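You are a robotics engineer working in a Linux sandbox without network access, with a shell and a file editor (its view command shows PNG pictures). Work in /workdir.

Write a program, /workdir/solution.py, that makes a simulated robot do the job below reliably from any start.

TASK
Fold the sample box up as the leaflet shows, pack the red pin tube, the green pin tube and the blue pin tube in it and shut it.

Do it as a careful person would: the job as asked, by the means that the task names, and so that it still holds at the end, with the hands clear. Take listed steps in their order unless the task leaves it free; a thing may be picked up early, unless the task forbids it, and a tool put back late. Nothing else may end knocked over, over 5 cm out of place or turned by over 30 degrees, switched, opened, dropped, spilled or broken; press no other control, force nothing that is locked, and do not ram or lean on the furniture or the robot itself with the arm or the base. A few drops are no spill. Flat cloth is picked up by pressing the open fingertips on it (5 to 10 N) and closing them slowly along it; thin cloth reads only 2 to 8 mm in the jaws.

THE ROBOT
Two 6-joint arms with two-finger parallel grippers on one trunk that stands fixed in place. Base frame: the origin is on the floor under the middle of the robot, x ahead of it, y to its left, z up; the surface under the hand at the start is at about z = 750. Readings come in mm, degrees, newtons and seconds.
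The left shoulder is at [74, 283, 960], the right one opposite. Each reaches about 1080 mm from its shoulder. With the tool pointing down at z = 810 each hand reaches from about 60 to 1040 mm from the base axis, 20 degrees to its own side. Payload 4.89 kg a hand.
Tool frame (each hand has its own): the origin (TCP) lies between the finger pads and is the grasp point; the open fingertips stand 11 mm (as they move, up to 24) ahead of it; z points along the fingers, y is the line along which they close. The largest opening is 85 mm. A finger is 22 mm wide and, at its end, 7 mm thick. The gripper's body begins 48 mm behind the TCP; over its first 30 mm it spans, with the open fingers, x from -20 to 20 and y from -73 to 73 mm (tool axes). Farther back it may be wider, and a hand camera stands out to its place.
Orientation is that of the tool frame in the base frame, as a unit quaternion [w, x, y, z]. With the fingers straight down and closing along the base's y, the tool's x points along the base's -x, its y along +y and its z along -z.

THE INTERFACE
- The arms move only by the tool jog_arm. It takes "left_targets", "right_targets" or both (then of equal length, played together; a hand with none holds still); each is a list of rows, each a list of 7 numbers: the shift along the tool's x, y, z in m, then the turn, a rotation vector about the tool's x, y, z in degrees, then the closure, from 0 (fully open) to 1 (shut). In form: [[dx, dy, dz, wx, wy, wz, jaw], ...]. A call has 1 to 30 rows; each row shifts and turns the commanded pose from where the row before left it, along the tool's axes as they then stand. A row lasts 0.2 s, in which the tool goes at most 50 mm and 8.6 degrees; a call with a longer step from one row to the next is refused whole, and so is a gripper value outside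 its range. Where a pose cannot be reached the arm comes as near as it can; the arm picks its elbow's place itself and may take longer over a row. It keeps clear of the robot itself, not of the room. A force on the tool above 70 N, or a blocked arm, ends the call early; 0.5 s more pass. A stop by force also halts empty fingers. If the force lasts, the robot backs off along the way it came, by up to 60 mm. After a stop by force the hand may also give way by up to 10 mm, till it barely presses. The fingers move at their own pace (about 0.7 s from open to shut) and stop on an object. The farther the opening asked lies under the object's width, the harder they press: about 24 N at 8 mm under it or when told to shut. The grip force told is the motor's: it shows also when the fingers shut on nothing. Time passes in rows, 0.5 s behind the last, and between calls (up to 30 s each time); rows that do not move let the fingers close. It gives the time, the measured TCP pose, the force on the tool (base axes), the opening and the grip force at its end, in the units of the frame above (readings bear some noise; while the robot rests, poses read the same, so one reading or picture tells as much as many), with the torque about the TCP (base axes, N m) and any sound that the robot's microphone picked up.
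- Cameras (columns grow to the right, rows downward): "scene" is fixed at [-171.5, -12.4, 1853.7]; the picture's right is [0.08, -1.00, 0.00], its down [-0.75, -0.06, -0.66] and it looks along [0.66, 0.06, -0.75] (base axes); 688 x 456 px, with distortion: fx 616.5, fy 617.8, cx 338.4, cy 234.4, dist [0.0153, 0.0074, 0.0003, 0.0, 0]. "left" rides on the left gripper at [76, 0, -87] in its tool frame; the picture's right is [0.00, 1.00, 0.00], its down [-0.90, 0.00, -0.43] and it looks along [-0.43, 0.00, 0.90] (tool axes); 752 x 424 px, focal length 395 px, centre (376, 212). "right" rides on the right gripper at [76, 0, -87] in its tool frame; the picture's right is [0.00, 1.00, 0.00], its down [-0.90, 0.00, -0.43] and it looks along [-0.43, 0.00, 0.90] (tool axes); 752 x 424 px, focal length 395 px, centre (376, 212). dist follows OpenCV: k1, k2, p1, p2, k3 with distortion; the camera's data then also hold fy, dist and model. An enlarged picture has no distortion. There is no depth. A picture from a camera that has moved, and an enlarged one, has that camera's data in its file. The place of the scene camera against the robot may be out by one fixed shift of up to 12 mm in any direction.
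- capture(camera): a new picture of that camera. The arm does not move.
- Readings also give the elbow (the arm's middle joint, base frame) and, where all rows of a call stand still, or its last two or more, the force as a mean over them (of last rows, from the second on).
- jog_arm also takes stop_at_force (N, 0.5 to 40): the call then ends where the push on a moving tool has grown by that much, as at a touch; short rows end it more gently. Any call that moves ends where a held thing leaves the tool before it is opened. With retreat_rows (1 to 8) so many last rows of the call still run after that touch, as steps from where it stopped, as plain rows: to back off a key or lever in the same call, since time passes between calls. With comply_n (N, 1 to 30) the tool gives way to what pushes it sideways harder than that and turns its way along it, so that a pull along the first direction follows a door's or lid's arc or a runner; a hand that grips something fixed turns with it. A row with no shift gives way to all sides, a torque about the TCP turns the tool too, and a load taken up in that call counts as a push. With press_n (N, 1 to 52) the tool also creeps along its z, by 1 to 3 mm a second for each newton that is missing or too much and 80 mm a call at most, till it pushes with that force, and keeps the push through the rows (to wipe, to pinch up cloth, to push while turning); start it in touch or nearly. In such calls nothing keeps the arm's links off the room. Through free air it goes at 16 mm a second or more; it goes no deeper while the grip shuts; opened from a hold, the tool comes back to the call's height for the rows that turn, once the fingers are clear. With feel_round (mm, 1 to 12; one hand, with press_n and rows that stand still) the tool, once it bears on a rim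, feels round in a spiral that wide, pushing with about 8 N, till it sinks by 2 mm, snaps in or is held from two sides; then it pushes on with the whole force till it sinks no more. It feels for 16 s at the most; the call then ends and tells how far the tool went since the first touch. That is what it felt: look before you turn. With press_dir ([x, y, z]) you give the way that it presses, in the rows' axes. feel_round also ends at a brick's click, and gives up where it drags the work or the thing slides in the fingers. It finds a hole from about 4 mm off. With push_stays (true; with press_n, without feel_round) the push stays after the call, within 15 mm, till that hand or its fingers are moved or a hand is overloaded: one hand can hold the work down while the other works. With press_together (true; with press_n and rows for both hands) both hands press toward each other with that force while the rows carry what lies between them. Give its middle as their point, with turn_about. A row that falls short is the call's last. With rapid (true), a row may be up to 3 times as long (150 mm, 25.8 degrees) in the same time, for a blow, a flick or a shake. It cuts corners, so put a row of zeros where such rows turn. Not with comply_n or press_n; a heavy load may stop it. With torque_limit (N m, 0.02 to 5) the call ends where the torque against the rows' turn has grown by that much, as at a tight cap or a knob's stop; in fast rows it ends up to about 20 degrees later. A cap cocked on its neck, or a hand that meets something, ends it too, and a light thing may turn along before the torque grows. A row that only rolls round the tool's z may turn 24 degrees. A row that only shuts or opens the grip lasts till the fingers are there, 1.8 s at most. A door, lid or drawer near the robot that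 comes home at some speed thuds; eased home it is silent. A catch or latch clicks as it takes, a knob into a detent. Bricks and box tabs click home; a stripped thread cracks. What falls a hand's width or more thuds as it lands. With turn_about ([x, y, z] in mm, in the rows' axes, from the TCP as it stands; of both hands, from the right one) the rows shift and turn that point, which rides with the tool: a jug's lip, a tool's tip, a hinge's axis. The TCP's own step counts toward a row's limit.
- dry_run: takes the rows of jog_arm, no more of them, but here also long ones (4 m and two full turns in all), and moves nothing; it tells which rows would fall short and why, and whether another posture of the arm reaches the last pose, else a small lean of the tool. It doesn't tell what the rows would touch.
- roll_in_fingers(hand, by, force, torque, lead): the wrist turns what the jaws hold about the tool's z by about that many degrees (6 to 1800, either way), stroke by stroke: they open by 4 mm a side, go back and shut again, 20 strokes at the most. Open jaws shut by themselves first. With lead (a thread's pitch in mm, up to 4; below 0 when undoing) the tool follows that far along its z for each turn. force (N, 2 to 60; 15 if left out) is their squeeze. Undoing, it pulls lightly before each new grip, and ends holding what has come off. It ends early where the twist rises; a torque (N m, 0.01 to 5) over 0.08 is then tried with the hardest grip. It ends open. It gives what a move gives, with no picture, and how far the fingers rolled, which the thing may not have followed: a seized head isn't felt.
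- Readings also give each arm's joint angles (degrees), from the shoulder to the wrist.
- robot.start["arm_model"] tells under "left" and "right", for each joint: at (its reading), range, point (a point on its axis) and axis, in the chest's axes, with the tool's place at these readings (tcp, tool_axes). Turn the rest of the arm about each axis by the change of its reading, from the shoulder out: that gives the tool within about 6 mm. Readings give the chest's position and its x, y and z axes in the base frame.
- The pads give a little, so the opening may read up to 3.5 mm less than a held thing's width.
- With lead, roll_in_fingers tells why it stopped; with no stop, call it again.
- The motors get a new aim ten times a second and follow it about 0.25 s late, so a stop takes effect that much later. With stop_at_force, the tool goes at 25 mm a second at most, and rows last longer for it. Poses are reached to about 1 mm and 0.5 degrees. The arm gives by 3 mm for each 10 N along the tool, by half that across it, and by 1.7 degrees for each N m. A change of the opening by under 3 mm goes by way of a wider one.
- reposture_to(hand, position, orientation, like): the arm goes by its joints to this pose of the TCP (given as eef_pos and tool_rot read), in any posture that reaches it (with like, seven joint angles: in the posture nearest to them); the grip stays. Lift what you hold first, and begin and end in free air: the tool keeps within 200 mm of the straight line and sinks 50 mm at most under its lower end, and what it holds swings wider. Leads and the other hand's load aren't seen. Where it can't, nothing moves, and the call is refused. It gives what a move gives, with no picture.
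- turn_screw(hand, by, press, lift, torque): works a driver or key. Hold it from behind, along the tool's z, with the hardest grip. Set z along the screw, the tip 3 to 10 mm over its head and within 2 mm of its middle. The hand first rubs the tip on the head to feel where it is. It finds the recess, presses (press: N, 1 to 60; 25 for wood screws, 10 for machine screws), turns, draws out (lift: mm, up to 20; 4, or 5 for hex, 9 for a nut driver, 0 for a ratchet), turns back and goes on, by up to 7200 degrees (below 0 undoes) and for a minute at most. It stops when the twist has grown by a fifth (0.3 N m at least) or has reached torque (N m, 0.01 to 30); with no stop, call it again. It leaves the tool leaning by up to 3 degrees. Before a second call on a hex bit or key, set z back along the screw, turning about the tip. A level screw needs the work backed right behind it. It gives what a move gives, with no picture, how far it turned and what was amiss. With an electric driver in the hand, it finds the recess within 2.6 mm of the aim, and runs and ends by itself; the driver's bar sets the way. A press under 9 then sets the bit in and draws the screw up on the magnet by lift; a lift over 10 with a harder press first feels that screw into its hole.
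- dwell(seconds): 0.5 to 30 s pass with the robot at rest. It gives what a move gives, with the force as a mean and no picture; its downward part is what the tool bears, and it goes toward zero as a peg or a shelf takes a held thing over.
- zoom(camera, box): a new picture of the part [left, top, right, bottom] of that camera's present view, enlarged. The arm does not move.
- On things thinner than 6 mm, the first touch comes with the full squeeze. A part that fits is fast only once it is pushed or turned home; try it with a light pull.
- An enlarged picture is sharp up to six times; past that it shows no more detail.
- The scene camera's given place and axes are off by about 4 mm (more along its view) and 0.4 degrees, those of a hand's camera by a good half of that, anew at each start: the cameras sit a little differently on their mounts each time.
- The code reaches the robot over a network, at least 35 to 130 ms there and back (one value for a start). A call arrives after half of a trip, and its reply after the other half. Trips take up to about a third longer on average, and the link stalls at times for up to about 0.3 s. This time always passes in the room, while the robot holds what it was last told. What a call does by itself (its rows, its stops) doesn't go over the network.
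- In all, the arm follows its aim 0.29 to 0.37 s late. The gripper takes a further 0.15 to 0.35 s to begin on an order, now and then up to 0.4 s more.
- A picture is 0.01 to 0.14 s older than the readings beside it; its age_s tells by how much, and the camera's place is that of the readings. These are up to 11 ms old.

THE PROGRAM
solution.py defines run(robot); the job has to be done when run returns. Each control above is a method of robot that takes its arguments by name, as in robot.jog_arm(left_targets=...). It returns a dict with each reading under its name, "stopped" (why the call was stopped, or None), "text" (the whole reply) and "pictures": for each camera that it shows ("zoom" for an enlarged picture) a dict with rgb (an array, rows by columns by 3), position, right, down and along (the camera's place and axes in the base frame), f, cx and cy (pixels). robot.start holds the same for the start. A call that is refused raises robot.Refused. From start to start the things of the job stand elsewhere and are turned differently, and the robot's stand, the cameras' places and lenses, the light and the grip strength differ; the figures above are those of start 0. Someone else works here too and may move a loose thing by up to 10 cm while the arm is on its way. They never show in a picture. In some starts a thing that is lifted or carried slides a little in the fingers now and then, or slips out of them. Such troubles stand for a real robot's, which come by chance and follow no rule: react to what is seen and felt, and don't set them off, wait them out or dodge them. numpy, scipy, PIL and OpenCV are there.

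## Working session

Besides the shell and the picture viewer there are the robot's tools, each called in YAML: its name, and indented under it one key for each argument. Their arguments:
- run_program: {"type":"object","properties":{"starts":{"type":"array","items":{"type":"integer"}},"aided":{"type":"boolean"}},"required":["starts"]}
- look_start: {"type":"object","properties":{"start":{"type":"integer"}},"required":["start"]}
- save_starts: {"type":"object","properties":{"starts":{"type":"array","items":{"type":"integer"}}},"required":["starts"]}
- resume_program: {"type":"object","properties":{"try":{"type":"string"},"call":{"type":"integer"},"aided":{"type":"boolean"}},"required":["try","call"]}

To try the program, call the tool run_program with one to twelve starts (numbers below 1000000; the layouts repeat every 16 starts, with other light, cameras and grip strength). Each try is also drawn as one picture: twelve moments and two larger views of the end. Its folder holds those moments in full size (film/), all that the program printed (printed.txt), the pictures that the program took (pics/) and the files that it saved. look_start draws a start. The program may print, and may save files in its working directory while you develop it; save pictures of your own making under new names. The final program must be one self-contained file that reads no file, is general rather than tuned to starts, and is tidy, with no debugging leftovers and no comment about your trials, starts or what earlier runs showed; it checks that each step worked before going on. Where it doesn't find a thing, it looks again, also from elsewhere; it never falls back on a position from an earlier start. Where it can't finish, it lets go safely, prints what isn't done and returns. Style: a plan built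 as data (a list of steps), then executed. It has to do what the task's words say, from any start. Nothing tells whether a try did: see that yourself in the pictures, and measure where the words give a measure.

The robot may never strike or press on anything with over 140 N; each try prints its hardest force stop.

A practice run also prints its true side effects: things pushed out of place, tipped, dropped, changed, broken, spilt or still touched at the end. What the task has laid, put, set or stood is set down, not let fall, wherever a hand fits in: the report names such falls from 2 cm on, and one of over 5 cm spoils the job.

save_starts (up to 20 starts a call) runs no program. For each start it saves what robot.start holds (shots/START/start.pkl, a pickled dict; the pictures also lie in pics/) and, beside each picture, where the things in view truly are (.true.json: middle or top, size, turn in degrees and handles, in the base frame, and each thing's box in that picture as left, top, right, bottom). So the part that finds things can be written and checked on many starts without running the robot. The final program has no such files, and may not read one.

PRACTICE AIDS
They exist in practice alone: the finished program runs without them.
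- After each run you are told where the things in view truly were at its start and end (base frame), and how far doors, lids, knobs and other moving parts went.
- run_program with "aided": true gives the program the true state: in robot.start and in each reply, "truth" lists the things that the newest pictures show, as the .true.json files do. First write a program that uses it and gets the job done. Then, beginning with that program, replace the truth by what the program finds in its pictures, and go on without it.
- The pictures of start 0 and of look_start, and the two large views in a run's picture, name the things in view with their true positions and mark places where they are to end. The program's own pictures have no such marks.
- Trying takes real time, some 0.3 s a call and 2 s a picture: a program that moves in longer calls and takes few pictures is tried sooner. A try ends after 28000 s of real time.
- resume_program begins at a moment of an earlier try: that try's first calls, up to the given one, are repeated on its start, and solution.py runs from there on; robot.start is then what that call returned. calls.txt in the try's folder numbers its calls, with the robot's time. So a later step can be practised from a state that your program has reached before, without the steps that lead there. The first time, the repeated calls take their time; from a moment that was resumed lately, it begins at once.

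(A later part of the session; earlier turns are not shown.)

run_program:
  starts: [1012,3200,3206,3208,4409,4411,4412,4413,4415,4402,4404,4410]

```text
start 1012: the program ran to its end; ended at 1691 s after 830 calls; force stops 0; side effects: none; picture: runs/078_start1012/film.png
truly, at the start (base frame, mm): sample box middle [830.0, 74.0, 751.0], turned 42.0 degrees; red pin tube middle [544.0, -13.0, 760.0], turned -76.0 degrees; sample box inside top [829.0, 75.0, 753.0], turned 42.0 degrees; green pin tube middle [695.0, -208.0, 760.0], turned 88.0 degrees; blue pin tube middle [659.0, -96.0, 760.0], turned -127.0 degrees; sample box lid flap middle [688.0, 232.0, 751.0], turned to 0.0 degrees (shut 90.0, open 0.0); sample box lid middle [732.0, 182.0, 751.0], turned to -0.0 degrees (shut 90.0, open 0.0); sample box left lid wing middle [652.0, 113.0, 751.0], turned to 0.0 degrees (shut 90.0, open 0.0); sample box right lid wing middle [809.0, 255.0, 751.0], turned to 0.0 degrees (shut 90.0, open 0.0); sample box back wall middle [779.0, 130.0, 751.0], turned to -0.0 degrees (shut 90.0, open 0.0); sample box left back ear middle [694.0, 52.0, 751.0], turned to 0.0 degrees (shut 90.0, open 0.0); sample box right back ear middle [866.0, 206.0, 751.0], turned to 0.0 degrees (shut 90.0, open 0.0); sample box left side middle [744.0, -4.0, 751.0], turned to 0.0 degrees (shut 90.0, open 0.0); sample box left front ear middle [795.0, -61.0, 751.0], turned to 0.0 degrees (shut 90.0, open 0.0); sample box right side middle [916.0, 151.0, 751.0], turned to 0.0 degrees (shut 90.0, open 0.0); sample box front wall middle [881.0, 17.0, 751.0], turned to -0.0 degrees (shut 90.0, open 0.0)
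truly, at the end (base frame, mm): sample box middle [616.0, -54.0, 751.0], turned -46.0 degrees; sample box inside top [617.0, -53.0, 753.0], turned -46.0 degrees
truly, parts that move: sample box lid flap turns from 90 (shut) to 0 (open) degrees: 0 at the start, 0 to 109.5 on the way, 84.5 at the end; sample box lid turns from 90 (shut) to 0 (open) degrees: -0 at the start, -0.1 to 95.1 on the way, 95.1 at the end; sample box left lid wing turns from 90 (shut) to 0 (open) degrees: 0 at the start, 0 to 170.1 on the way, 94.9 at the end; sample box right lid wing turns from 90 (shut) to 0 (open) degrees: 0 at the start, 0 to 170.1 on the way, 94.9 at the end; sample box back wall turns from 90 (shut) to 0 (open) degrees: -0 at the start, -0.2 to 90.8 on the way, 88 at the end; sample box left back ear turns from 90 (shut) to 0 (open) degrees: 0 at the start, -12.1 to 166 on the way, 89.3 at the end; sample box right back ear turns from 90 (shut) to 0 (open) degrees: 0 at the start, -21.1 to 167.9 on the way, 89.3 at the end; sample box left side turns from 90 (shut) to 0 (open) degrees: 0 at the start, 0 to 140 on the way, 89.5 at the end

start 3200: the program ran to its end; ended at 1617 s after 782 calls; force stops 0; side effects: none; picture: runs/078_start3200/film.png
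truly, at the start (base frame, mm): sample box middle [769.0, 74.0, 751.0], turned -62.0 degrees; red pin tube middle [454.0, -95.0, 760.0], turned 59.0 degrees; sample box inside top [771.0, 75.0, 753.0], turned -62.0 degrees; green pin tube middle [482.0, 82.0, 760.0], turned -156.0 degrees; blue pin tube middle [621.0, -139.0, 760.0], turned -85.0 degrees; sample box inner wall middle [663.0, 17.0, 751.0], turned to 0.0 degrees (shut 90.0, open 0.0); sample box right front ear middle [756.0, -64.0, 751.0], turned to 0.0 degrees (shut 90.0, open 0.0); sample box wall top middle [683.0, 28.0, 751.0], turned to -0.0 degrees (shut 90.0, open 0.0); sample box front wall middle [702.0, 38.0, 751.0], turned to -0.0 degrees (shut 90.0, open 0.0); sample box left front ear middle [647.0, 140.0, 751.0], turned to 0.0 degrees (shut 90.0, open 0.0); sample box right side middle [824.0, -28.0, 751.0], turned to 0.0 degrees (shut 90.0, open 0.0); sample box left side middle [715.0, 176.0, 751.0], turned to 0.0 degrees (shut 90.0, open 0.0); leaflet middle [945.0, -104.0, 883.0], turned -140.0 degrees; sample box left back ear middle [781.0, 211.0, 751.0], turned to 0.0 degrees (shut 90.0, open 0.0); sample box right back ear middle [890.0, 8.0, 751.0], turned to 0.0 degrees (shut 90.0, open 0.0); sample box back wall middle [836.0, 110.0, 751.0], turned to -0.0 degrees (shut 90.0, open 0.0)
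truly, at the end (base frame, mm): sample box middle [594.0, 29.0, 751.0], turned -50.0 degrees; sample box inside top [596.0, 30.0, 753.0], turned -50.0 degrees; sample box left side middle [532.0, 103.0, 771.0], turned to 89.5 degrees (shut 90.0, open 0.0); sample box left lid wing middle [539.0, 102.0, 773.0], turned to 93.6 degrees (shut 90.0, open 0.0)
truly, parts that move: sample box inner wall turns from 90 (shut) to 0 (open) degrees: 0 at the start, 0 to 126.1 on the way, 95.9 at the end; sample box right front ear turns from 90 (shut) to 0 (open) degrees: 0 at the start, -13.6 to 155.2 on the way, 89.5 at the end; sample box wall top turns from 90 (shut) to 0 (open) degrees: -0 at the start, -0 to 84 on the way, 83 at the end; sample box front wall turns from 90 (shut) to 0 (open) degrees: -0 at the start, -0 to 90.8 on the way, 89.2 at the end; sample box left front ear turns from 90 (shut) to 0 (open) degrees: 0 at the start, -20.2 to 153.5 on the way, 89.5 at the end; sample box right side turns from 90 (shut) to 0 (open) degrees: 0 at the start, 0 to 140.7 on the way, 89.5 at the end; sample box left side turns from 90 (shut) to 0 (open) degrees: 0 at the start, 0 to 143 on the way, 89.5 at the end; sample box left back ear turns from 90 (shut) to 0 (open) degrees: 0 at the start, -20.2 to 165.7 on the way, 89.3 at the end

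start 3206: the program ran to its end; ended at 1719 s after 813 calls; force stops 0; side effects: none; picture: runs/078_start3206/film.png
truly, at the start (base frame, mm): sample box middle [774.0, 155.0, 751.0], turned -142.0 degrees; red pin tube middle [482.0, -51.0, 760.0], turned 75.0 degrees; sample box inside top [775.0, 154.0, 753.0], turned -142.0 degrees; green pin tube middle [610.0, -60.0, 760.0], turned -143.0 degrees; blue pin tube middle [736.0, -171.0, 760.0], turned -150.0 degrees; sample box right front ear middle [636.0, 146.0, 751.0], turned to 0.0 degrees (shut 90.0, open 0.0); sample box inner wall middle [701.0, 250.0, 751.0], turned to 0.0 degrees (shut 90.0, open 0.0); sample box right side middle [682.0, 85.0, 751.0], turned to 0.0 degrees (shut 90.0, open 0.0); sample box wall top middle [714.0, 233.0, 751.0], turned to -0.0 degrees (shut 90.0, open 0.0); sample box front wall middle [728.0, 215.0, 751.0], turned to -0.0 degrees (shut 90.0, open 0.0); sample box right lid wing middle [781.0, -27.0, 751.0], turned to 0.0 degrees (shut 90.0, open 0.0); sample box right back ear middle [728.0, 25.0, 751.0], turned to 0.0 degrees (shut 90.0, open 0.0); leaflet middle [1028.0, -109.0, 883.0], turned -135.0 degrees; sample box lid flap middle [904.0, -13.0, 751.0], turned to 0.0 degrees (shut 90.0, open 0.0); sample box back wall middle [820.0, 95.0, 751.0], turned to -0.0 degrees (shut 90.0, open 0.0); sample box lid middle [863.0, 39.0, 751.0], turned to -0.0 degrees (shut 90.0, open 0.0)
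truly, at the end (base frame, mm): sample box middle [608.0, -33.0, 751.0], turned -45.0 degrees; sample box inside top [610.0, -32.0, 753.0], turned -45.0 degrees
truly, parts that move: sample box right front ear turns from 90 (shut) to 0 (open) degrees: 0 at the start, -21.8 to 152.9 on the way, 89.5 at the end; sample box inner wall turns from 90 (shut) to 0 (open) degrees: 0 at the start, 0 to 130.3 on the way, 96.6 at the end; sample box right side turns from 90 (shut) to 0 (open) degrees: 0 at the start, 0 to 143.5 on the way, 89.2 at the end; sample box wall top turns from 90 (shut) to 0 (open) degrees: -0 at the start, -0 to 85.8 on the way, 82.2 at the end; sample box front wall turns from 90 (shut) to 0 (open) degrees: -0 at the start, -0.1 to 90.8 on the way, 89.2 at the end; sample box right lid wing turns from 90 (shut) to 0 (open) degrees: 0 at the start, 0 to 170.6 on the way, 95.5 at the end; sample box right back ear turns from 90 (shut) to 0 (open) degrees: 0 at the start, -21.7 to 166.3 on the way, 89.2 at the end; sample box lid flap turns from 90 (shut) to 0 (open) degrees: 0 at the start, 0 to 111.4 on the way, 85.4 at the end

start 3208: the program ran to its end; ended at 1674 s after 784 calls; force stops 0; side effects: none; picture: runs/078_start3208/film.png
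truly, at the start (base frame, mm): sample box middle [818.0, 150.0, 751.0], turned -17.0 degrees; red pin tube middle [557.0, 3.0, 760.0], turned 155.0 degrees; sample box inside top [818.0, 151.0, 753.0], turned -17.0 degrees; green pin tube middle [687.0, 31.0, 760.0], turned -43.0 degrees; blue pin tube middle [717.0, -152.0, 760.0], turned -29.0 degrees; sample box left side middle [707.0, 184.0, 751.0], turned to 0.0 degrees (shut 90.0, open 0.0); sample box left back ear middle [730.0, 256.0, 751.0], turned to 0.0 degrees (shut 90.0, open 0.0); sample box left front ear middle [685.0, 111.0, 751.0], turned to 0.0 degrees (shut 90.0, open 0.0); sample box left lid wing middle [761.0, 323.0, 751.0], turned to 0.0 degrees (shut 90.0, open 0.0); sample box back wall middle [840.0, 222.0, 751.0], turned to -0.0 degrees (shut 90.0, open 0.0); sample box front wall middle [795.0, 77.0, 751.0], turned to -0.0 degrees (shut 90.0, open 0.0); sample box lid middle [861.0, 289.0, 751.0], turned to -0.0 degrees (shut 90.0, open 0.0); sample box wall top middle [789.0, 56.0, 751.0], turned to -0.0 degrees (shut 90.0, open 0.0); sample box inner wall middle [782.0, 35.0, 751.0], turned to 0.0 degrees (shut 90.0, open 0.0); sample box lid flap middle [881.0, 353.0, 751.0], turned to 0.0 degrees (shut 90.0, open 0.0); sample box right side middle [928.0, 115.0, 751.0], turned to 0.0 degrees (shut 90.0, open 0.0)
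truly, at the end (base frame, mm): sample box middle [604.0, -23.0, 751.0], turned -46.0 degrees; sample box inside top [605.0, -22.0, 753.0], turned -46.0 degrees
truly, parts that move: sample box left side turns from 90 (shut) to 0 (open) degrees: 0 at the start, 0 to 143.8 on the way, 89.5 at the end; sample box left back ear turns from 90 (shut) to 0 (open) degrees: 0 at the start, -22.5 to 166.5 on the way, 89.2 at the end; sample box left front ear turns from 90 (shut) to 0 (open) degrees: 0 at the start, -22.5 to 149.5 on the way, 89.5 at the end; sample box left lid wing turns from 90 (shut) to 0 (open) degrees: 0 at the start, 0 to 169.9 on the way, 94.4 at the end; sample box back wall turns from 90 (shut) to 0 (open) degrees: -0 at the start, -0.2 to 90.8 on the way, 86.8 at the end; sample box front wall turns from 90 (shut) to 0 (open) degrees: -0 at the start, -0 to 90.7 on the way, 89.2 at the end; sample box lid turns from 90 (shut) to 0 (open) degrees: -0 at the start, -0.1 to 94.6 on the way, 94.6 at the end; sample box wall top turns from 90 (shut) to 0 (open) degrees: -0 at the start, -0 to 89.3 on the way, 84.8 at the end

start 4409: the program ran to its end; ended at 1536 s after 731 calls; force stops 0; side effects: none; picture: runs/078_start4409/film.png
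truly, at the start (base frame, mm): sample box middle [759.0, 125.0, 751.0], turned -41.0 degrees; red pin tube middle [641.0, -198.0, 760.0], turned 42.0 degrees; sample box inside top [760.0, 126.0, 753.0], turned -41.0 degrees; green pin tube middle [420.0, 26.0, 760.0], turned -129.0 degrees; blue pin tube middle [544.0, -150.0, 760.0], turned -153.0 degrees; sample box left front ear middle [622.0, 141.0, 751.0], turned to 0.0 degrees (shut 90.0, open 0.0); sample box left side middle [671.0, 200.0, 751.0], turned to 0.0 degrees (shut 90.0, open 0.0); sample box left back ear middle [720.0, 257.0, 751.0], turned to 0.0 degrees (shut 90.0, open 0.0); sample box front wall middle [710.0, 67.0, 751.0], turned to -0.0 degrees (shut 90.0, open 0.0); sample box wall top middle [696.0, 50.0, 751.0], turned to -0.0 degrees (shut 90.0, open 0.0); sample box inner wall middle [681.0, 33.0, 751.0], turned to 0.0 degrees (shut 90.0, open 0.0); sample box left lid wing middle [776.0, 306.0, 751.0], turned to 0.0 degrees (shut 90.0, open 0.0); sample box back wall middle [809.0, 182.0, 751.0], turned to -0.0 degrees (shut 90.0, open 0.0); sample box lid middle [854.0, 236.0, 751.0], turned to -0.0 degrees (shut 90.0, open 0.0); sample box right front ear middle [797.0, -9.0, 751.0], turned to 0.0 degrees (shut 90.0, open 0.0); sample box right side middle [847.0, 50.0, 751.0], turned to 0.0 degrees (shut 90.0, open 0.0)
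truly, at the end (base frame, mm): sample box middle [589.0, 13.0, 751.0], turned -49.0 degrees; sample box inside top [590.0, 15.0, 753.0], turned -49.0 degrees; sample box left side middle [525.0, 87.0, 771.0], turned to 89.1 degrees (shut 90.0, open 0.0); sample box left lid wing middle [532.0, 85.0, 774.0], turned to 94.2 degrees (shut 90.0, open 0.0)
truly, parts that move: sample box left front ear turns from 90 (shut) to 0 (open) degrees: 0 at the start, -26.3 to 155.8 on the way, 89.5 at the end; sample box left side turns from 90 (shut) to 0 (open) degrees: 0 at the start, 0 to 145.2 on the way, 89.1 at the end; sample box left back ear turns from 90 (shut) to 0 (open) degrees: 0 at the start, -26.2 to 168 on the way, 89.3 at the end; sample box front wall turns from 90 (shut) to 0 (open) degrees: -0 at the start, -0 to 90.8 on the way, 89.2 at the end; sample box wall top turns from 90 (shut) to 0 (open) degrees: -0 at the start, -0.4 to 88.7 on the way, 86.8 at the end; sample box inner wall turns from 90 (shut) to 0 (open) degrees: 0 at the start, 0 to 128.6 on the way, 92.1 at the end; sample box left lid wing turns from 90 (shut) to 0 (open) degrees: 0 at the start, 0 to 169.8 on the way, 94.2 at the end; sample box back wall turns from 90 (shut) to 0 (open) degrees: -0 at the start, -0.2 to 90.8 on the way, 88.5 at the end

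start 4411: the program ran to its end; ended at 1510 s after 726 calls; force stops 0; side effects: none; picture: runs/078_start4411/film.png
truly, at the start (base frame, mm): sample box middle [709.0, 164.0, 751.0], turned -62.0 degrees; red pin tube middle [387.0, -36.0, 760.0], turned -78.0 degrees; sample box inside top [710.0, 165.0, 753.0], turned -62.0 degrees; green pin tube middle [541.0, 5.0, 760.0], turned -25.0 degrees; blue pin tube middle [582.0, -193.0, 760.0], turned 128.0 degrees; sample box left side middle [655.0, 266.0, 751.0], turned to 0.0 degrees (shut 90.0, open 0.0); sample box left front ear middle [587.0, 230.0, 751.0], turned to 0.0 degrees (shut 90.0, open 0.0); sample box left back ear middle [721.0, 301.0, 751.0], turned to 0.0 degrees (shut 90.0, open 0.0); sample box front wall middle [642.0, 129.0, 751.0], turned to -0.0 degrees (shut 90.0, open 0.0); sample box wall top middle [622.0, 118.0, 751.0], turned to -0.0 degrees (shut 90.0, open 0.0); sample box inner wall middle [602.0, 108.0, 751.0], turned to 0.0 degrees (shut 90.0, open 0.0); sample box back wall middle [776.0, 199.0, 751.0], turned to -0.0 degrees (shut 90.0, open 0.0); sample box left lid wing middle [791.0, 327.0, 751.0], turned to 0.0 degrees (shut 90.0, open 0.0); sample box lid middle [838.0, 232.0, 751.0], turned to -0.0 degrees (shut 90.0, open 0.0); sample box right front ear middle [695.0, 26.0, 751.0], turned to 0.0 degrees (shut 90.0, open 0.0); sample box right side middle [763.0, 62.0, 751.0], turned to 0.0 degrees (shut 90.0, open 0.0)
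truly, at the end (base frame, mm): sample box middle [539.0, 107.0, 751.0], turned -50.0 degrees; sample box inside top [540.0, 108.0, 753.0], turned -50.0 degrees; sample box left lid wing middle [484.0, 180.0, 777.0], turned to 93.8 degrees (shut 90.0, open 0.0); sample box left side middle [477.0, 181.0, 771.0], turned to 89.3 degrees (shut 90.0, open 0.0); sample box lid middle [544.0, 112.0, 791.0], turned to 92.1 degrees (shut 90.0, open 0.0); sample box back wall middle [583.0, 144.0, 771.0], turned to 86.5 degrees (shut 90.0, open 0.0); sample box wall top middle [498.0, 73.0, 790.0], turned to 85.1 degrees (shut 90.0, open 0.0); sample box lid flap middle [504.0, 78.0, 777.0], turned to 86.7 degrees (shut 90.0, open 0.0)
truly, parts that move: sample box left side turns from 90 (shut) to 0 (open) degrees: 0 at the start, 0 to 143.5 on the way, 89.3 at the end; sample box left front ear turns from 90 (shut) to 0 (open) degrees: 0 at the start, -21.7 to 155.2 on the way, 89.5 at the end; sample box left back ear turns from 90 (shut) to 0 (open) degrees: 0 at the start, -21.7 to 168.9 on the way, 89.2 at the end; sample box front wall turns from 90 (shut) to 0 (open) degrees: -0 at the start, -0.1 to 90.8 on the way, 89.2 at the end; sample box wall top turns from 90 (shut) to 0 (open) degrees: -0 at the start, -0 to 89.2 on the way, 85.1 at the end; sample box inner wall turns from 90 (shut) to 0 (open) degrees: 0 at the start, 0 to 127.4 on the way, 93.8 at the end; sample box back wall turns from 90 (shut) to 0 (open) degrees: -0 at the start, -0.2 to 90.8 on the way, 86.5 at the end; sample box left lid wing turns from 90 (shut) to 0 (open) degrees: 0 at the start, 0 to 169.8 on the way, 93.8 at the end

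start 4412: the program ran to its end; ended at 1622 s after 840 calls; force stops 0; side effects: none; picture: runs/078_start4412/film.png
truly, at the start (base frame, mm): sample box middle [848.0, 16.0, 751.0], turned 55.0 degrees; red pin tube middle [555.0, -78.0, 760.0], turned -167.0 degrees; sample box inside top [847.0, 17.0, 753.0], turned 55.0 degrees; green pin tube middle [656.0, -109.0, 760.0], turned -126.0 degrees; blue pin tube middle [741.0, -221.0, 760.0], turned -38.0 degrees; sample box lid flap middle [674.0, 138.0, 751.0], turned to 0.0 degrees (shut 90.0, open 0.0); sample box lid middle [729.0, 100.0, 751.0], turned to -0.0 degrees (shut 90.0, open 0.0); sample box right lid wing middle [787.0, 188.0, 751.0], turned to 0.0 degrees (shut 90.0, open 0.0); sample box left lid wing middle [666.0, 15.0, 751.0], turned to 0.0 degrees (shut 90.0, open 0.0); sample box back wall middle [786.0, 59.0, 751.0], turned to -0.0 degrees (shut 90.0, open 0.0); sample box right back ear middle [853.0, 153.0, 751.0], turned to 0.0 degrees (shut 90.0, open 0.0); sample box left back ear middle [721.0, -36.0, 751.0], turned to 0.0 degrees (shut 90.0, open 0.0); sample box left front ear middle [845.0, -123.0, 751.0], turned to 0.0 degrees (shut 90.0, open 0.0)
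truly, at the end (base frame, mm): sample box inside top [637.0, -114.0, 753.0], turned -44.0 degrees; sample box wall top middle [599.0, -153.0, 790.0], turned to 84.8 degrees (shut 90.0, open 0.0); sample box front wall middle [596.0, -155.0, 771.0], turned to 89.2 degrees (shut 90.0, open 0.0); sample box inner wall middle [601.0, -150.0, 772.0], turned to 94.1 degrees (shut 90.0, open 0.0); sample box lid flap middle [604.0, -147.0, 771.0], turned to 84.4 degrees (shut 90.0, open 0.0)
truly, parts that move: sample box lid flap turns from 90 (shut) to 0 (open) degrees: 0 at the start, 0 to 120.3 on the way, 84.4 at the end; sample box lid turns from 90 (shut) to 0 (open) degrees: -0 at the start, -0.1 to 95 on the way, 95 at the end; sample box right lid wing turns from 90 (shut) to 0 (open) degrees: 0 at the start, 0 to 167.3 on the way, 92.6 at the end; sample box left lid wing turns from 90 (shut) to 0 (open) degrees: 0 at the start, 0 to 170.7 on the way, 95.2 at the end; sample box back wall turns from 90 (shut) to 0 (open) degrees: -0 at the start, -0.2 to 90.8 on the way, 87.1 at the end; sample box right back ear turns from 90 (shut) to 0 (open) degrees: 0 at the start, -25.2 to 167.9 on the way, 89.2 at the end; sample box left back ear turns from 90 (shut) to 0 (open) degrees: 0 at the start, -19.5 to 162.8 on the way, 89.2 at the end; sample box left front ear turns from 90 (shut) to 0 (open) degrees: 0 at the start, -19.6 to 153.8 on the way, 89.5 at the end

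start 4413: the program ran to its end; ended at 1625 s after 794 calls; force stops 0; side effects: none; picture: runs/078_start4413/film.png
truly, at the start (base frame, mm): sample box middle [786.0, 118.0, 751.0], turned -46.0 degrees; red pin tube middle [379.0, -60.0, 760.0], turned -57.0 degrees; sample box inside top [787.0, 119.0, 753.0], turned -46.0 degrees; green pin tube middle [484.0, 50.0, 760.0], turned 45.0 degrees; blue pin tube middle [565.0, -147.0, 760.0], turned 120.0 degrees; sample box left side middle [705.0, 201.0, 751.0], turned to 0.0 degrees (shut 90.0, open 0.0); sample box left back ear middle [759.0, 253.0, 751.0], turned to 0.0 degrees (shut 90.0, open 0.0); sample box left front ear middle [651.0, 147.0, 751.0], turned to 0.0 degrees (shut 90.0, open 0.0); leaflet middle [922.0, -73.0, 883.0], turned -135.0 degrees; sample box left lid wing middle [819.0, 298.0, 751.0], turned to 0.0 degrees (shut 90.0, open 0.0); sample box right front ear middle [812.0, -18.0, 751.0], turned to 0.0 degrees (shut 90.0, open 0.0); sample box back wall middle [840.0, 171.0, 751.0], turned to -0.0 degrees (shut 90.0, open 0.0); sample box front wall middle [732.0, 65.0, 751.0], turned to -0.0 degrees (shut 90.0, open 0.0); sample box wall top middle [716.0, 50.0, 751.0], turned to -0.0 degrees (shut 90.0, open 0.0); sample box inner wall middle [700.0, 34.0, 751.0], turned to 0.0 degrees (shut 90.0, open 0.0); sample box lid middle [891.0, 220.0, 751.0], turned to -0.0 degrees (shut 90.0, open 0.0)
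truly, at the end (base frame, mm): sample box middle [584.0, 64.0, 751.0], turned -45.0 degrees; sample box inside top [585.0, 65.0, 753.0], turned -45.0 degrees; sample box left lid wing middle [523.0, 132.0, 777.0], turned to 90.2 degrees (shut 90.0, open 0.0); sample box left side middle [516.0, 132.0, 771.0], turned to 89.4 degrees (shut 90.0, open 0.0)
truly, parts that move: sample box left side turns from 90 (shut) to 0 (open) degrees: 0 at the start, 0 to 141.2 on the way, 89.4 at the end; sample box left back ear turns from 90 (shut) to 0 (open) degrees: 0 at the start, -14.8 to 168.4 on the way, 89.3 at the end; sample box left front ear turns from 90 (shut) to 0 (open) degrees: 0 at the start, -14.8 to 154.2 on the way, 89.5 at the end; sample box left lid wing turns from 90 (shut) to 0 (open) degrees: 0 at the start, 0 to 162.9 on the way, 90.2 at the end; sample box right front ear turns from 90 (shut) to 0 (open) degrees: 0 at the start, -10.7 to 152 on the way, 89.5 at the end; sample box back wall turns from 90 (shut) to 0 (open) degrees: -0 at the start, -0.5 to 90.8 on the way, 86.6 at the end; sample box front wall turns from 90 (shut) to 0 (open) degrees: -0 at the start, -0 to 90.7 on the way, 89.2 at the end; sample box wall top turns from 90 (shut) to 0 (open) degrees: -0 at the start, -0 to 89.1 on the way, 87.6 at the end

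start 4415: the program ran to its end; ended at 1629 s after 776 calls; force stops 0; side effects: none; picture: runs/078_start4415/film.png
truly, at the start (base frame, mm): sample box middle [775.0, 149.0, 751.0], turned 172.0 degrees; red pin tube middle [469.0, 25.0, 760.0], turned 87.0 degrees; sample box inside top [775.0, 147.0, 753.0], turned 172.0 degrees; green pin tube middle [625.0, -206.0, 760.0], turned -75.0 degrees; blue pin tube middle [514.0, -59.0, 760.0], turned -131.0 degrees; sample box right lid wing middle [650.0, 16.0, 751.0], turned to 0.0 degrees (shut 90.0, open 0.0); sample box lid flap middle [746.0, -61.0, 751.0], turned to 0.0 degrees (shut 90.0, open 0.0); sample box lid middle [755.0, 4.0, 751.0], turned to -0.0 degrees (shut 90.0, open 0.0); sample box right back ear middle [651.0, 90.0, 751.0], turned to 0.0 degrees (shut 90.0, open 0.0); sample box right side middle [661.0, 165.0, 751.0], turned to 0.0 degrees (shut 90.0, open 0.0); sample box right front ear middle [671.0, 241.0, 751.0], turned to 0.0 degrees (shut 90.0, open 0.0); sample box back wall middle [765.0, 74.0, 751.0], turned to -0.0 degrees (shut 90.0, open 0.0); sample box left lid wing middle [859.0, -13.0, 751.0], turned to 0.0 degrees (shut 90.0, open 0.0); sample box front wall middle [786.0, 224.0, 751.0], turned to -0.0 degrees (shut 90.0, open 0.0); leaflet middle [984.0, -89.0, 883.0], turned -135.0 degrees; sample box wall top middle [789.0, 246.0, 751.0], turned to -0.0 degrees (shut 90.0, open 0.0)
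truly, at the end (base frame, mm): sample box middle [586.0, 63.0, 751.0], turned -44.0 degrees; sample box inside top [587.0, 65.0, 753.0], turned -44.0 degrees; sample box left lid wing middle [524.0, 130.0, 777.0], turned to 94.0 degrees (shut 90.0, open 0.0); sample box left side middle [516.0, 131.0, 771.0], turned to 89.2 degrees (shut 90.0, open 0.0)
truly, parts that move: sample box right lid wing turns from 90 (shut) to 0 (open) degrees: 0 at the start, 0 to 170.2 on the way, 94.6 at the end; sample box lid flap turns from 90 (shut) to 0 (open) degrees: 0 at the start, 0 to 116.4 on the way, 86.8 at the end; sample box lid turns from 90 (shut) to 0 (open) degrees: -0 at the start, -0.1 to 92.1 on the way, 92.1 at the end; sample box right back ear turns from 90 (shut) to 0 (open) degrees: 0 at the start, -20.9 to 167.5 on the way, 89.2 at the end; sample box right side turns from 90 (shut) to 0 (open) degrees: 0 at the start, 0 to 143.2 on the way, 89.2 at the end; sample box right front ear turns from 90 (shut) to 0 (open) degrees: 0 at the start, -20.9 to 152.8 on the way, 89.5 at the end; sample box back wall turns from 90 (shut) to 0 (open) degrees: -0 at the start, -0.2 to 90.8 on the way, 86.5 at the end; sample box left lid wing turns from 90 (shut) to 0 (open) degrees: 0 at the start, 0 to 169.6 on the way, 94 at the end

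start 4402: the program ran to its end; ended at 1655 s after 822 calls; force stops 0; side effects: none; picture: runs/078_start4402/film.png
truly, at the start (base frame, mm): sample box middle [774.0, 191.0, 751.0], turned -92.0 degrees; red pin tube middle [644.0, -185.0, 760.0], turned -102.0 degrees; sample box inside top [776.0, 191.0, 753.0], turned -92.0 degrees; green pin tube middle [721.0, -77.0, 760.0], turned -87.0 degrees; blue pin tube middle [833.0, -149.0, 760.0], turned 14.0 degrees; sample box left front ear middle [701.0, 309.0, 751.0], turned to 0.0 degrees (shut 90.0, open 0.0); sample box left side middle [778.0, 307.0, 751.0], turned to 0.0 degrees (shut 90.0, open 0.0); sample box front wall middle [698.0, 194.0, 751.0], turned to -0.0 degrees (shut 90.0, open 0.0); sample box wall top middle [676.0, 194.0, 751.0], turned to -0.0 degrees (shut 90.0, open 0.0); sample box inner wall middle [654.0, 195.0, 751.0], turned to 0.0 degrees (shut 90.0, open 0.0); sample box left back ear middle [853.0, 304.0, 751.0], turned to 0.0 degrees (shut 90.0, open 0.0); sample box back wall middle [850.0, 189.0, 751.0], turned to -0.0 degrees (shut 90.0, open 0.0); sample box left lid wing middle [926.0, 292.0, 751.0], turned to 0.0 degrees (shut 90.0, open 0.0); sample box right front ear middle [693.0, 78.0, 751.0], turned to 0.0 degrees (shut 90.0, open 0.0); sample box right side middle [770.0, 76.0, 751.0], turned to 0.0 degrees (shut 90.0, open 0.0); sample box lid middle [920.0, 186.0, 751.0], turned to -0.0 degrees (shut 90.0, open 0.0)
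truly, at the end (base frame, mm): sample box middle [699.0, -38.0, 751.0], turned -1.0 degrees; sample box inside top [699.0, -36.0, 753.0], turned -1.0 degrees
truly, parts that move: sample box left front ear turns from 90 (shut) to 0 (open) degrees: 0 at the start, -13.5 to 151.2 on the way, 89.5 at the end; sample box left side turns from 90 (shut) to 0 (open) degrees: 0 at the start, 0 to 140.6 on the way, 89.4 at the end; sample box front wall turns from 90 (shut) to 0 (open) degrees: -0 at the start, -0 to 90.8 on the way, 89.2 at the end; sample box wall top turns from 90 (shut) to 0 (open) degrees: -0 at the start, -0 to 90 on the way, 86.7 at the end; sample box inner wall turns from 90 (shut) to 0 (open) degrees: 0 at the start, 0 to 123.8 on the way, 92.2 at the end; sample box left back ear turns from 90 (shut) to 0 (open) degrees: 0 at the start, -13.4 to 166.7 on the way, 89.2 at the end; sample box back wall turns from 90 (shut) to 0 (open) degrees: -0 at the start, -0.4 to 90.8 on the way, 86.7 at the end; sample box left lid wing turns from 90 (shut) to 0 (open) degrees: 0 at the start, -0.2 to 166.4 on the way, 92.5 at the end

start 4404: the program ran to its end; ended at 1656 s after 785 calls; force stops 0; side effects: none; picture: runs/078_start4404/film.png
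truly, at the start (base frame, mm): sample box middle [830.0, 74.0, 751.0], turned 42.0 degrees; red pin tube middle [544.0, -13.0, 760.0], turned -76.0 degrees; sample box inside top [829.0, 75.0, 753.0], turned 42.0 degrees; green pin tube middle [695.0, -208.0, 760.0], turned 88.0 degrees; blue pin tube middle [659.0, -96.0, 760.0], turned -127.0 degrees; sample box lid flap middle [688.0, 232.0, 751.0], turned to 0.0 degrees (shut 90.0, open 0.0); sample box lid middle [732.0, 182.0, 751.0], turned to -0.0 degrees (shut 90.0, open 0.0); sample box right lid wing middle [809.0, 255.0, 751.0], turned to 0.0 degrees (shut 90.0, open 0.0); sample box left lid wing middle [652.0, 113.0, 751.0], turned to 0.0 degrees (shut 90.0, open 0.0); sample box back wall middle [779.0, 130.0, 751.0], turned to -0.0 degrees (shut 90.0, open 0.0); sample box right back ear middle [866.0, 206.0, 751.0], turned to 0.0 degrees (shut 90.0, open 0.0); sample box left back ear middle [694.0, 52.0, 751.0], turned to 0.0 degrees (shut 90.0, open 0.0); sample box right side middle [916.0, 151.0, 751.0], turned to 0.0 degrees (shut 90.0, open 0.0); sample box left side middle [744.0, -4.0, 751.0], turned to 0.0 degrees (shut 90.0, open 0.0); sample box front wall middle [881.0, 17.0, 751.0], turned to -0.0 degrees (shut 90.0, open 0.0); sample box right front ear middle [967.0, 94.0, 751.0], turned to 0.0 degrees (shut 90.0, open 0.0)
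truly, at the end (base frame, mm): sample box middle [614.0, -53.0, 751.0], turned -45.0 degrees; sample box inside top [615.0, -52.0, 753.0], turned -45.0 degrees; sample box wall top middle [575.0, -90.0, 790.0], turned to 86.9 degrees (shut 90.0, open 0.0)
truly, parts that move: sample box lid flap turns from 90 (shut) to 0 (open) degrees: 0 at the start, 0 to 107.3 on the way, 84 at the end; sample box lid turns from 90 (shut) to 0 (open) degrees: -0 at the start, -0.1 to 95.4 on the way, 95.4 at the end; sample box right lid wing turns from 90 (shut) to 0 (open) degrees: 0 at the start, 0 to 170 on the way, 93.8 at the end; sample box left lid wing turns from 90 (shut) to 0 (open) degrees: 0 at the start, 0 to 167.7 on the way, 91.9 at the end; sample box back wall turns from 90 (shut) to 0 (open) degrees: -0 at the start, -0.2 to 90.8 on the way, 87.7 at the end; sample box right back ear turns from 90 (shut) to 0 (open) degrees: 0 at the start, -24.4 to 163.4 on the way, 89.3 at the end; sample box left back ear turns from 90 (shut) to 0 (open) degrees: 0 at the start, -27.9 to 167.1 on the way, 89.3 at the end; sample box right side turns from 90 (shut) to 0 (open) degrees: 0 at the start, 0 to 144.5 on the way, 89.6 at the end

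start 4410: the program ran to its end; ended at 1677 s after 798 calls; force stops 0; side effects: none; picture: runs/078_start4410/film.png
truly, at the start (base frame, mm): sample box middle [832.0, 193.0, 751.0], turned 125.0 degrees; red pin tube middle [439.0, -55.0, 760.0], turned -96.0 degrees; sample box inside top [831.0, 192.0, 753.0], turned 125.0 degrees; green pin tube middle [563.0, -91.0, 760.0], turned 65.0 degrees; blue pin tube middle [686.0, -136.0, 760.0], turned 73.0 degrees; sample box right lid wing middle [650.0, 193.0, 751.0], turned to 0.0 degrees (shut 90.0, open 0.0); sample box right back ear middle [704.0, 243.0, 751.0], turned to 0.0 degrees (shut 90.0, open 0.0); leaflet middle [877.0, -191.0, 883.0], turned -134.0 degrees; sample box right side middle [765.0, 287.0, 751.0], turned to 0.0 degrees (shut 90.0, open 0.0); sample box lid flap middle [659.0, 70.0, 751.0], turned to 0.0 degrees (shut 90.0, open 0.0); sample box lid middle [713.0, 108.0, 751.0], turned to -0.0 degrees (shut 90.0, open 0.0); sample box back wall middle [771.0, 149.0, 751.0], turned to -0.0 degrees (shut 90.0, open 0.0); sample box right front ear middle [828.0, 331.0, 751.0], turned to 0.0 degrees (shut 90.0, open 0.0); sample box left lid wing middle [772.0, 21.0, 751.0], turned to 0.0 degrees (shut 90.0, open 0.0); sample box front wall middle [894.0, 237.0, 751.0], turned to -0.0 degrees (shut 90.0, open 0.0)
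truly, at the end (base frame, mm): sample box middle [593.0, 46.0, 751.0], turned -44.0 degrees; sample box inside top [594.0, 47.0, 753.0], turned -44.0 degrees; sample box left side middle [523.0, 113.0, 771.0], turned to 89.7 degrees (shut 90.0, open 0.0); sample box left lid wing middle [530.0, 113.0, 773.0], turned to 94.7 degrees (shut 90.0, open 0.0)
truly, parts that move: sample box right lid wing turns from 90 (shut) to 0 (open) degrees: 0 at the start, 0 to 169.8 on the way, 94.7 at the end; sample box right back ear turns from 90 (shut) to 0 (open) degrees: 0 at the start, -14.6 to 166 on the way, 90.3 at the end; sample box right side turns from 90 (shut) to 0 (open) degrees: 0 at the start, 0 to 141.2 on the way, 89.7 at the end; sample box lid flap turns from 90 (shut) to 0 (open) degrees: 0 at the start, 0 to 111.7 on the way, 83.4 at the end; sample box lid turns from 90 (shut) to 0 (open) degrees: -0 at the start, -0.1 to 95.9 on the way, 95.9 at the end; sample box back wall turns from 90 (shut) to 0 (open) degrees: -0 at the start, -0.1 to 90.8 on the way, 87 at the end; sample box right front ear turns from 90 (shut) to 0 (open) degrees: 0 at the start, -14.6 to 151 on the way, 89.5 at the end; sample box left lid wing turns from 90 (shut) to 0 (open) degrees: 0 at the start, 0 to 169.9 on the way, 94.7 at the end
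```

```bash
cd /workdir/dev; ./sm '078*'; cat > bw <<'E'
for d in ../runs/${1}_*; do [ -f $d/log.txt ] && echo -n "$(basename $d): " && awk '/## .* fold up the flap/{f=1} /## .* raise the back/{f=2} /## .* shut the lid/{f=3} f==1&&/look/{match($0,/ F[0-9]+/); F=substr($0,RSTART,RLENGTH)} f>=2&&/look/{match($0,/BW[0-9]+ L[0-9]+/); s=s" | "substr($0,RSTART,RLENGTH); match($0,/\[.*\]/); s=s" "substr($0,RSTART,RLENGTH)} END{print F s}' $d/log.txt; done
E
sh bw 078
```

```text
078_start1012 t1682 ok [111 bring tray within reac x2]
078_start3200 t1609 ok [99 bring tray within reac x2]
078_start3206 t1708 ok [105 bring tray within reac x2]
078_start3208 t1666 ok [93 bring tray within reac x2]
078_start4402 t1642 ok [103 bring tray within reac x2]
078_start4404 t1648 ok [111 bring tray within reac x2]
078_start4409 t1525 ok 
078_start4410 t1667 ok [86 bring tray within reac x2]
078_start4411 t1503 ok 
078_start4412 t1611 ok [80 bring tray within reac x2]
078_start4413 t1616 ok [88 bring tray within reac x2]
078_start4415 t1621 ok [86 bring tray within reac x2]
078_start1012:  F54 | BW42 L31 [617.7 -53.8 -45.8] | BW87 L97 [616.6 -55.6 -46. ]
078_start3200:  F57 | BW45 L27 [597.   29.7 -49.8] | BW87 L97 [596.7  28.1 -49.9]
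078_start3206:  F58 | BW45 L27 [610.6 -31.5 -45.3] | BW87 L94 [608.9 -33.3 -45.3]
078_start3208:  F63 | BW48 L23 [607.3 -21.8 -46.1] | BW87 L95 [603.6 -24.9 -46.1]
078_start4402:  F60 | BW45 L26 [700.5 -33.6  -0.9] | BW87 L95 [700.1 -37.3  -0.8]
078_start4404:  F54 | BW45 L27 [617.1 -47.4 -45.3] | BW87 L96 [614.9 -51.3 -45.5]
078_start4409:  F56 | BW45 L27 [590.5  16.3 -49.2] | BW87 L95 [589.2  14.4 -49.2]
078_start4410:  F57 | BW46 L25 [596.   50.8 -43.4] | BW87 L97 [591.9  45.9 -43.5]
078_start4411:  F57 | BW46 L25 [541.1 109.9 -50.3] | BW87 L92 [539.1 107.4 -50.1]
078_start4412:  F58 | BW44 L29 [ 638.5 -112.3  -44.3] | BW87 L96 [ 637.9 -116.3  -44.6]
078_start4413:  F62 | BW45 L27 [585.   66.  -45.3] | BW87 L93 [583.2  63.  -45.3]
078_start4415:  F58 | BW44 L29 [588.4  64.5 315.7] | BW87 L93 [585.7  61.2 315.9]
```

```bash
cd /workdir/dev; ./mk final; cp ../solution.py final_c.py; cp -r ../src /tmp/src_078; python3 mg.py '078*'; python3 mg.py '070*'; grep -h "  ! \|  > \|dry " ../runs/078_*/log.txt | sed -E 's/[0-9.-]+/N/g' | cut -c1-110 | sort | uniq -c | sort -rn | head
```

```text
('fold up the first side', 'LS') 84 84 84 84 86 86 86 86 87 87
('fold up the second side', 'LS') 84 84 84 84 86 86 86 86 87 87 87 88
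('fold up the second side', 'RS') 84 84 85 86 86 86 86 86 87 87 88 88
('fold in the right front ear', 'RFE') 82 82 82 84 84 84 84 84 84 84 86 86
('fold in the right back ear', 'RBE') 90 90 92 94 94 94 94 94 94 94 94 95
('fold in the left front ear', 'LFE') 81 82 82 84 84 86 86 86 86 86 86 87
('fold in the left back ear', 'LBE') 90 90 92 92 92 92 92 92 92 92 94 95
('straighten the left side', 'LS') 84 85 86 86 86 88 88 88 88 88 88 90
('straighten the right side', 'RS') 86 86 86 86 86 88 88 88 88 88 88 90
('stand the front', 'FW') 40 40 42 42 42 42 44 44 47 47 47 48
('roll the', 'FW+WT+IW') 264 265 265 266 266 266 267 267 267 267 267 268
('push in the right back ear', 'RBE') 92 92 93 93 94 94 94 94 94 96 96 96
('push in the left back ear', 'LBE') 90 92 92 92 92 92 92 94 94 95 95 96
('fold up the left wing', 'LW') 89 92 94 94 94 94 94 94 94 95 96 98
('fold up the right wing', 'RW') 94 94 94 98 98 98 98 98 98 98 98 100
('fold up the flap', 'F') 54 54 56 57 57 57 58 58 58 60 62 63
('raise the', 'BW') 42 44 44 45 45 45 45 45 45 46 46 48
('raise the', 'BW+L') 71 71 71 71 72 72 72 72 72 73 73 73
('raise the', 'F') 44 50 50 50 52 52 53 54 56 56 63 64
('shut the', 'BW+L') 179 180 180 181 182 182 182 183 183 184 184 184
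('fold up the first side', 'RS') 86 86
('fold up the first side', 'LS') 84 84 84 86 86 86 86 86 86 87 87
('fold up the second side', 'LS') 84 84 84 86 86 86 86 86 86 87 87 87
('fold up the second side', 'RS') 84 86 86 86 86 86 86 86 86 86 88 90
('fold in the right front ear', 'RFE') 82 82 82 84 84 84 84 84 86 86 86 86
('fold in the right back ear', 'RBE') 90 92 92 92 94 94 94 94 94 95 96 96
('fold in the left front ear', 'LFE') 82 82 84 84 84 84 86 86 86 86 86 86
('fold in the left back ear', 'LBE') 88 90 90 90 90 92 92 92 92 92 94 96
('straighten the left side', 'LS') 85 85 86 86 86 86 86 86 87 88 88 90
('straighten the right side', 'RS') 84 84 84 86 86 86 86 88 88 88 88 90
('stand the front', 'FW') 42 42 42 42 42 42 44 45 45 45 46 47
('roll the', 'FW+WT+IW') 265 265 266 266 266 266 267 267 267 267 268 268
('push in the right back ear', 'RBE') 92 92 94 94 94 94 94 94 96 96 96 98
('push in the left back ear', 'LBE') 89 90 90 90 90 90 92 92 92 94 94 96
('fold up the left wing', 'LW') 92 92 94 94 94 95 95 95 95 95 96 96
('fold up the right wing', 'RW') 92 95 95 96 96 96 98 98 98 98 98 100
('fold up the flap', 'F') 54 54 56 56 57 58 58 60 60 60 61 62
('raise the', 'BW') 6 6 8 9 9 10 10 10 10 12 12 12 15 15 16 16 27 27 33 33 38 39 42 44
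('raise the', 'BW+L') 45 46 46 46 47 47 48 48 48 49 49 50 51 52 53 53 63 63 65 67 67 67 69 71
('raise the', 'F') 47 49 50 50 52 54 54 54 56 56 56 56 56 56 56 57 60 60 60 61 61 61 61 62
('shut the', 'BW+L') 99 108 108 117 179 182 182 182 183 183 184
('fold up the first side', 'RS') 86
     34    ! N stopped in row N (left hand): the force on the tool changed by as much as was asked; the commanded pose
     12    > N heard: click, click
      5    ! N stopped in row N (right hand): the held thing left the tool; the commanded pose is now the measured one
      5    ! N stopped in row N (right hand): the force on the tool changed by as much as was asked; the commanded pos
      5    ! N stopped in row N (left hand): the held thing left the tool; the commanded pose is now the measured one 
      3    dry N left hand would fall short: row N, N, N, N, N, N, N (row N: the arm would meet the other arm; short b
      2    dry N left hand would fall short: row N, N, N, N, N, N, N, N (row N: the arm would meet the other arm; shor
      2    dry N left hand would fall short: row N, N, N, N, N, N (row N: the arm would meet the other arm; short by N
      2    dry N left hand would fall short: row N, N, N, N (row N: the arm would meet the other arm; short by N mm an
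      2    dry N left hand would fall short: row N (row N: the arm would meet the other arm; short by N mm and N degre
```

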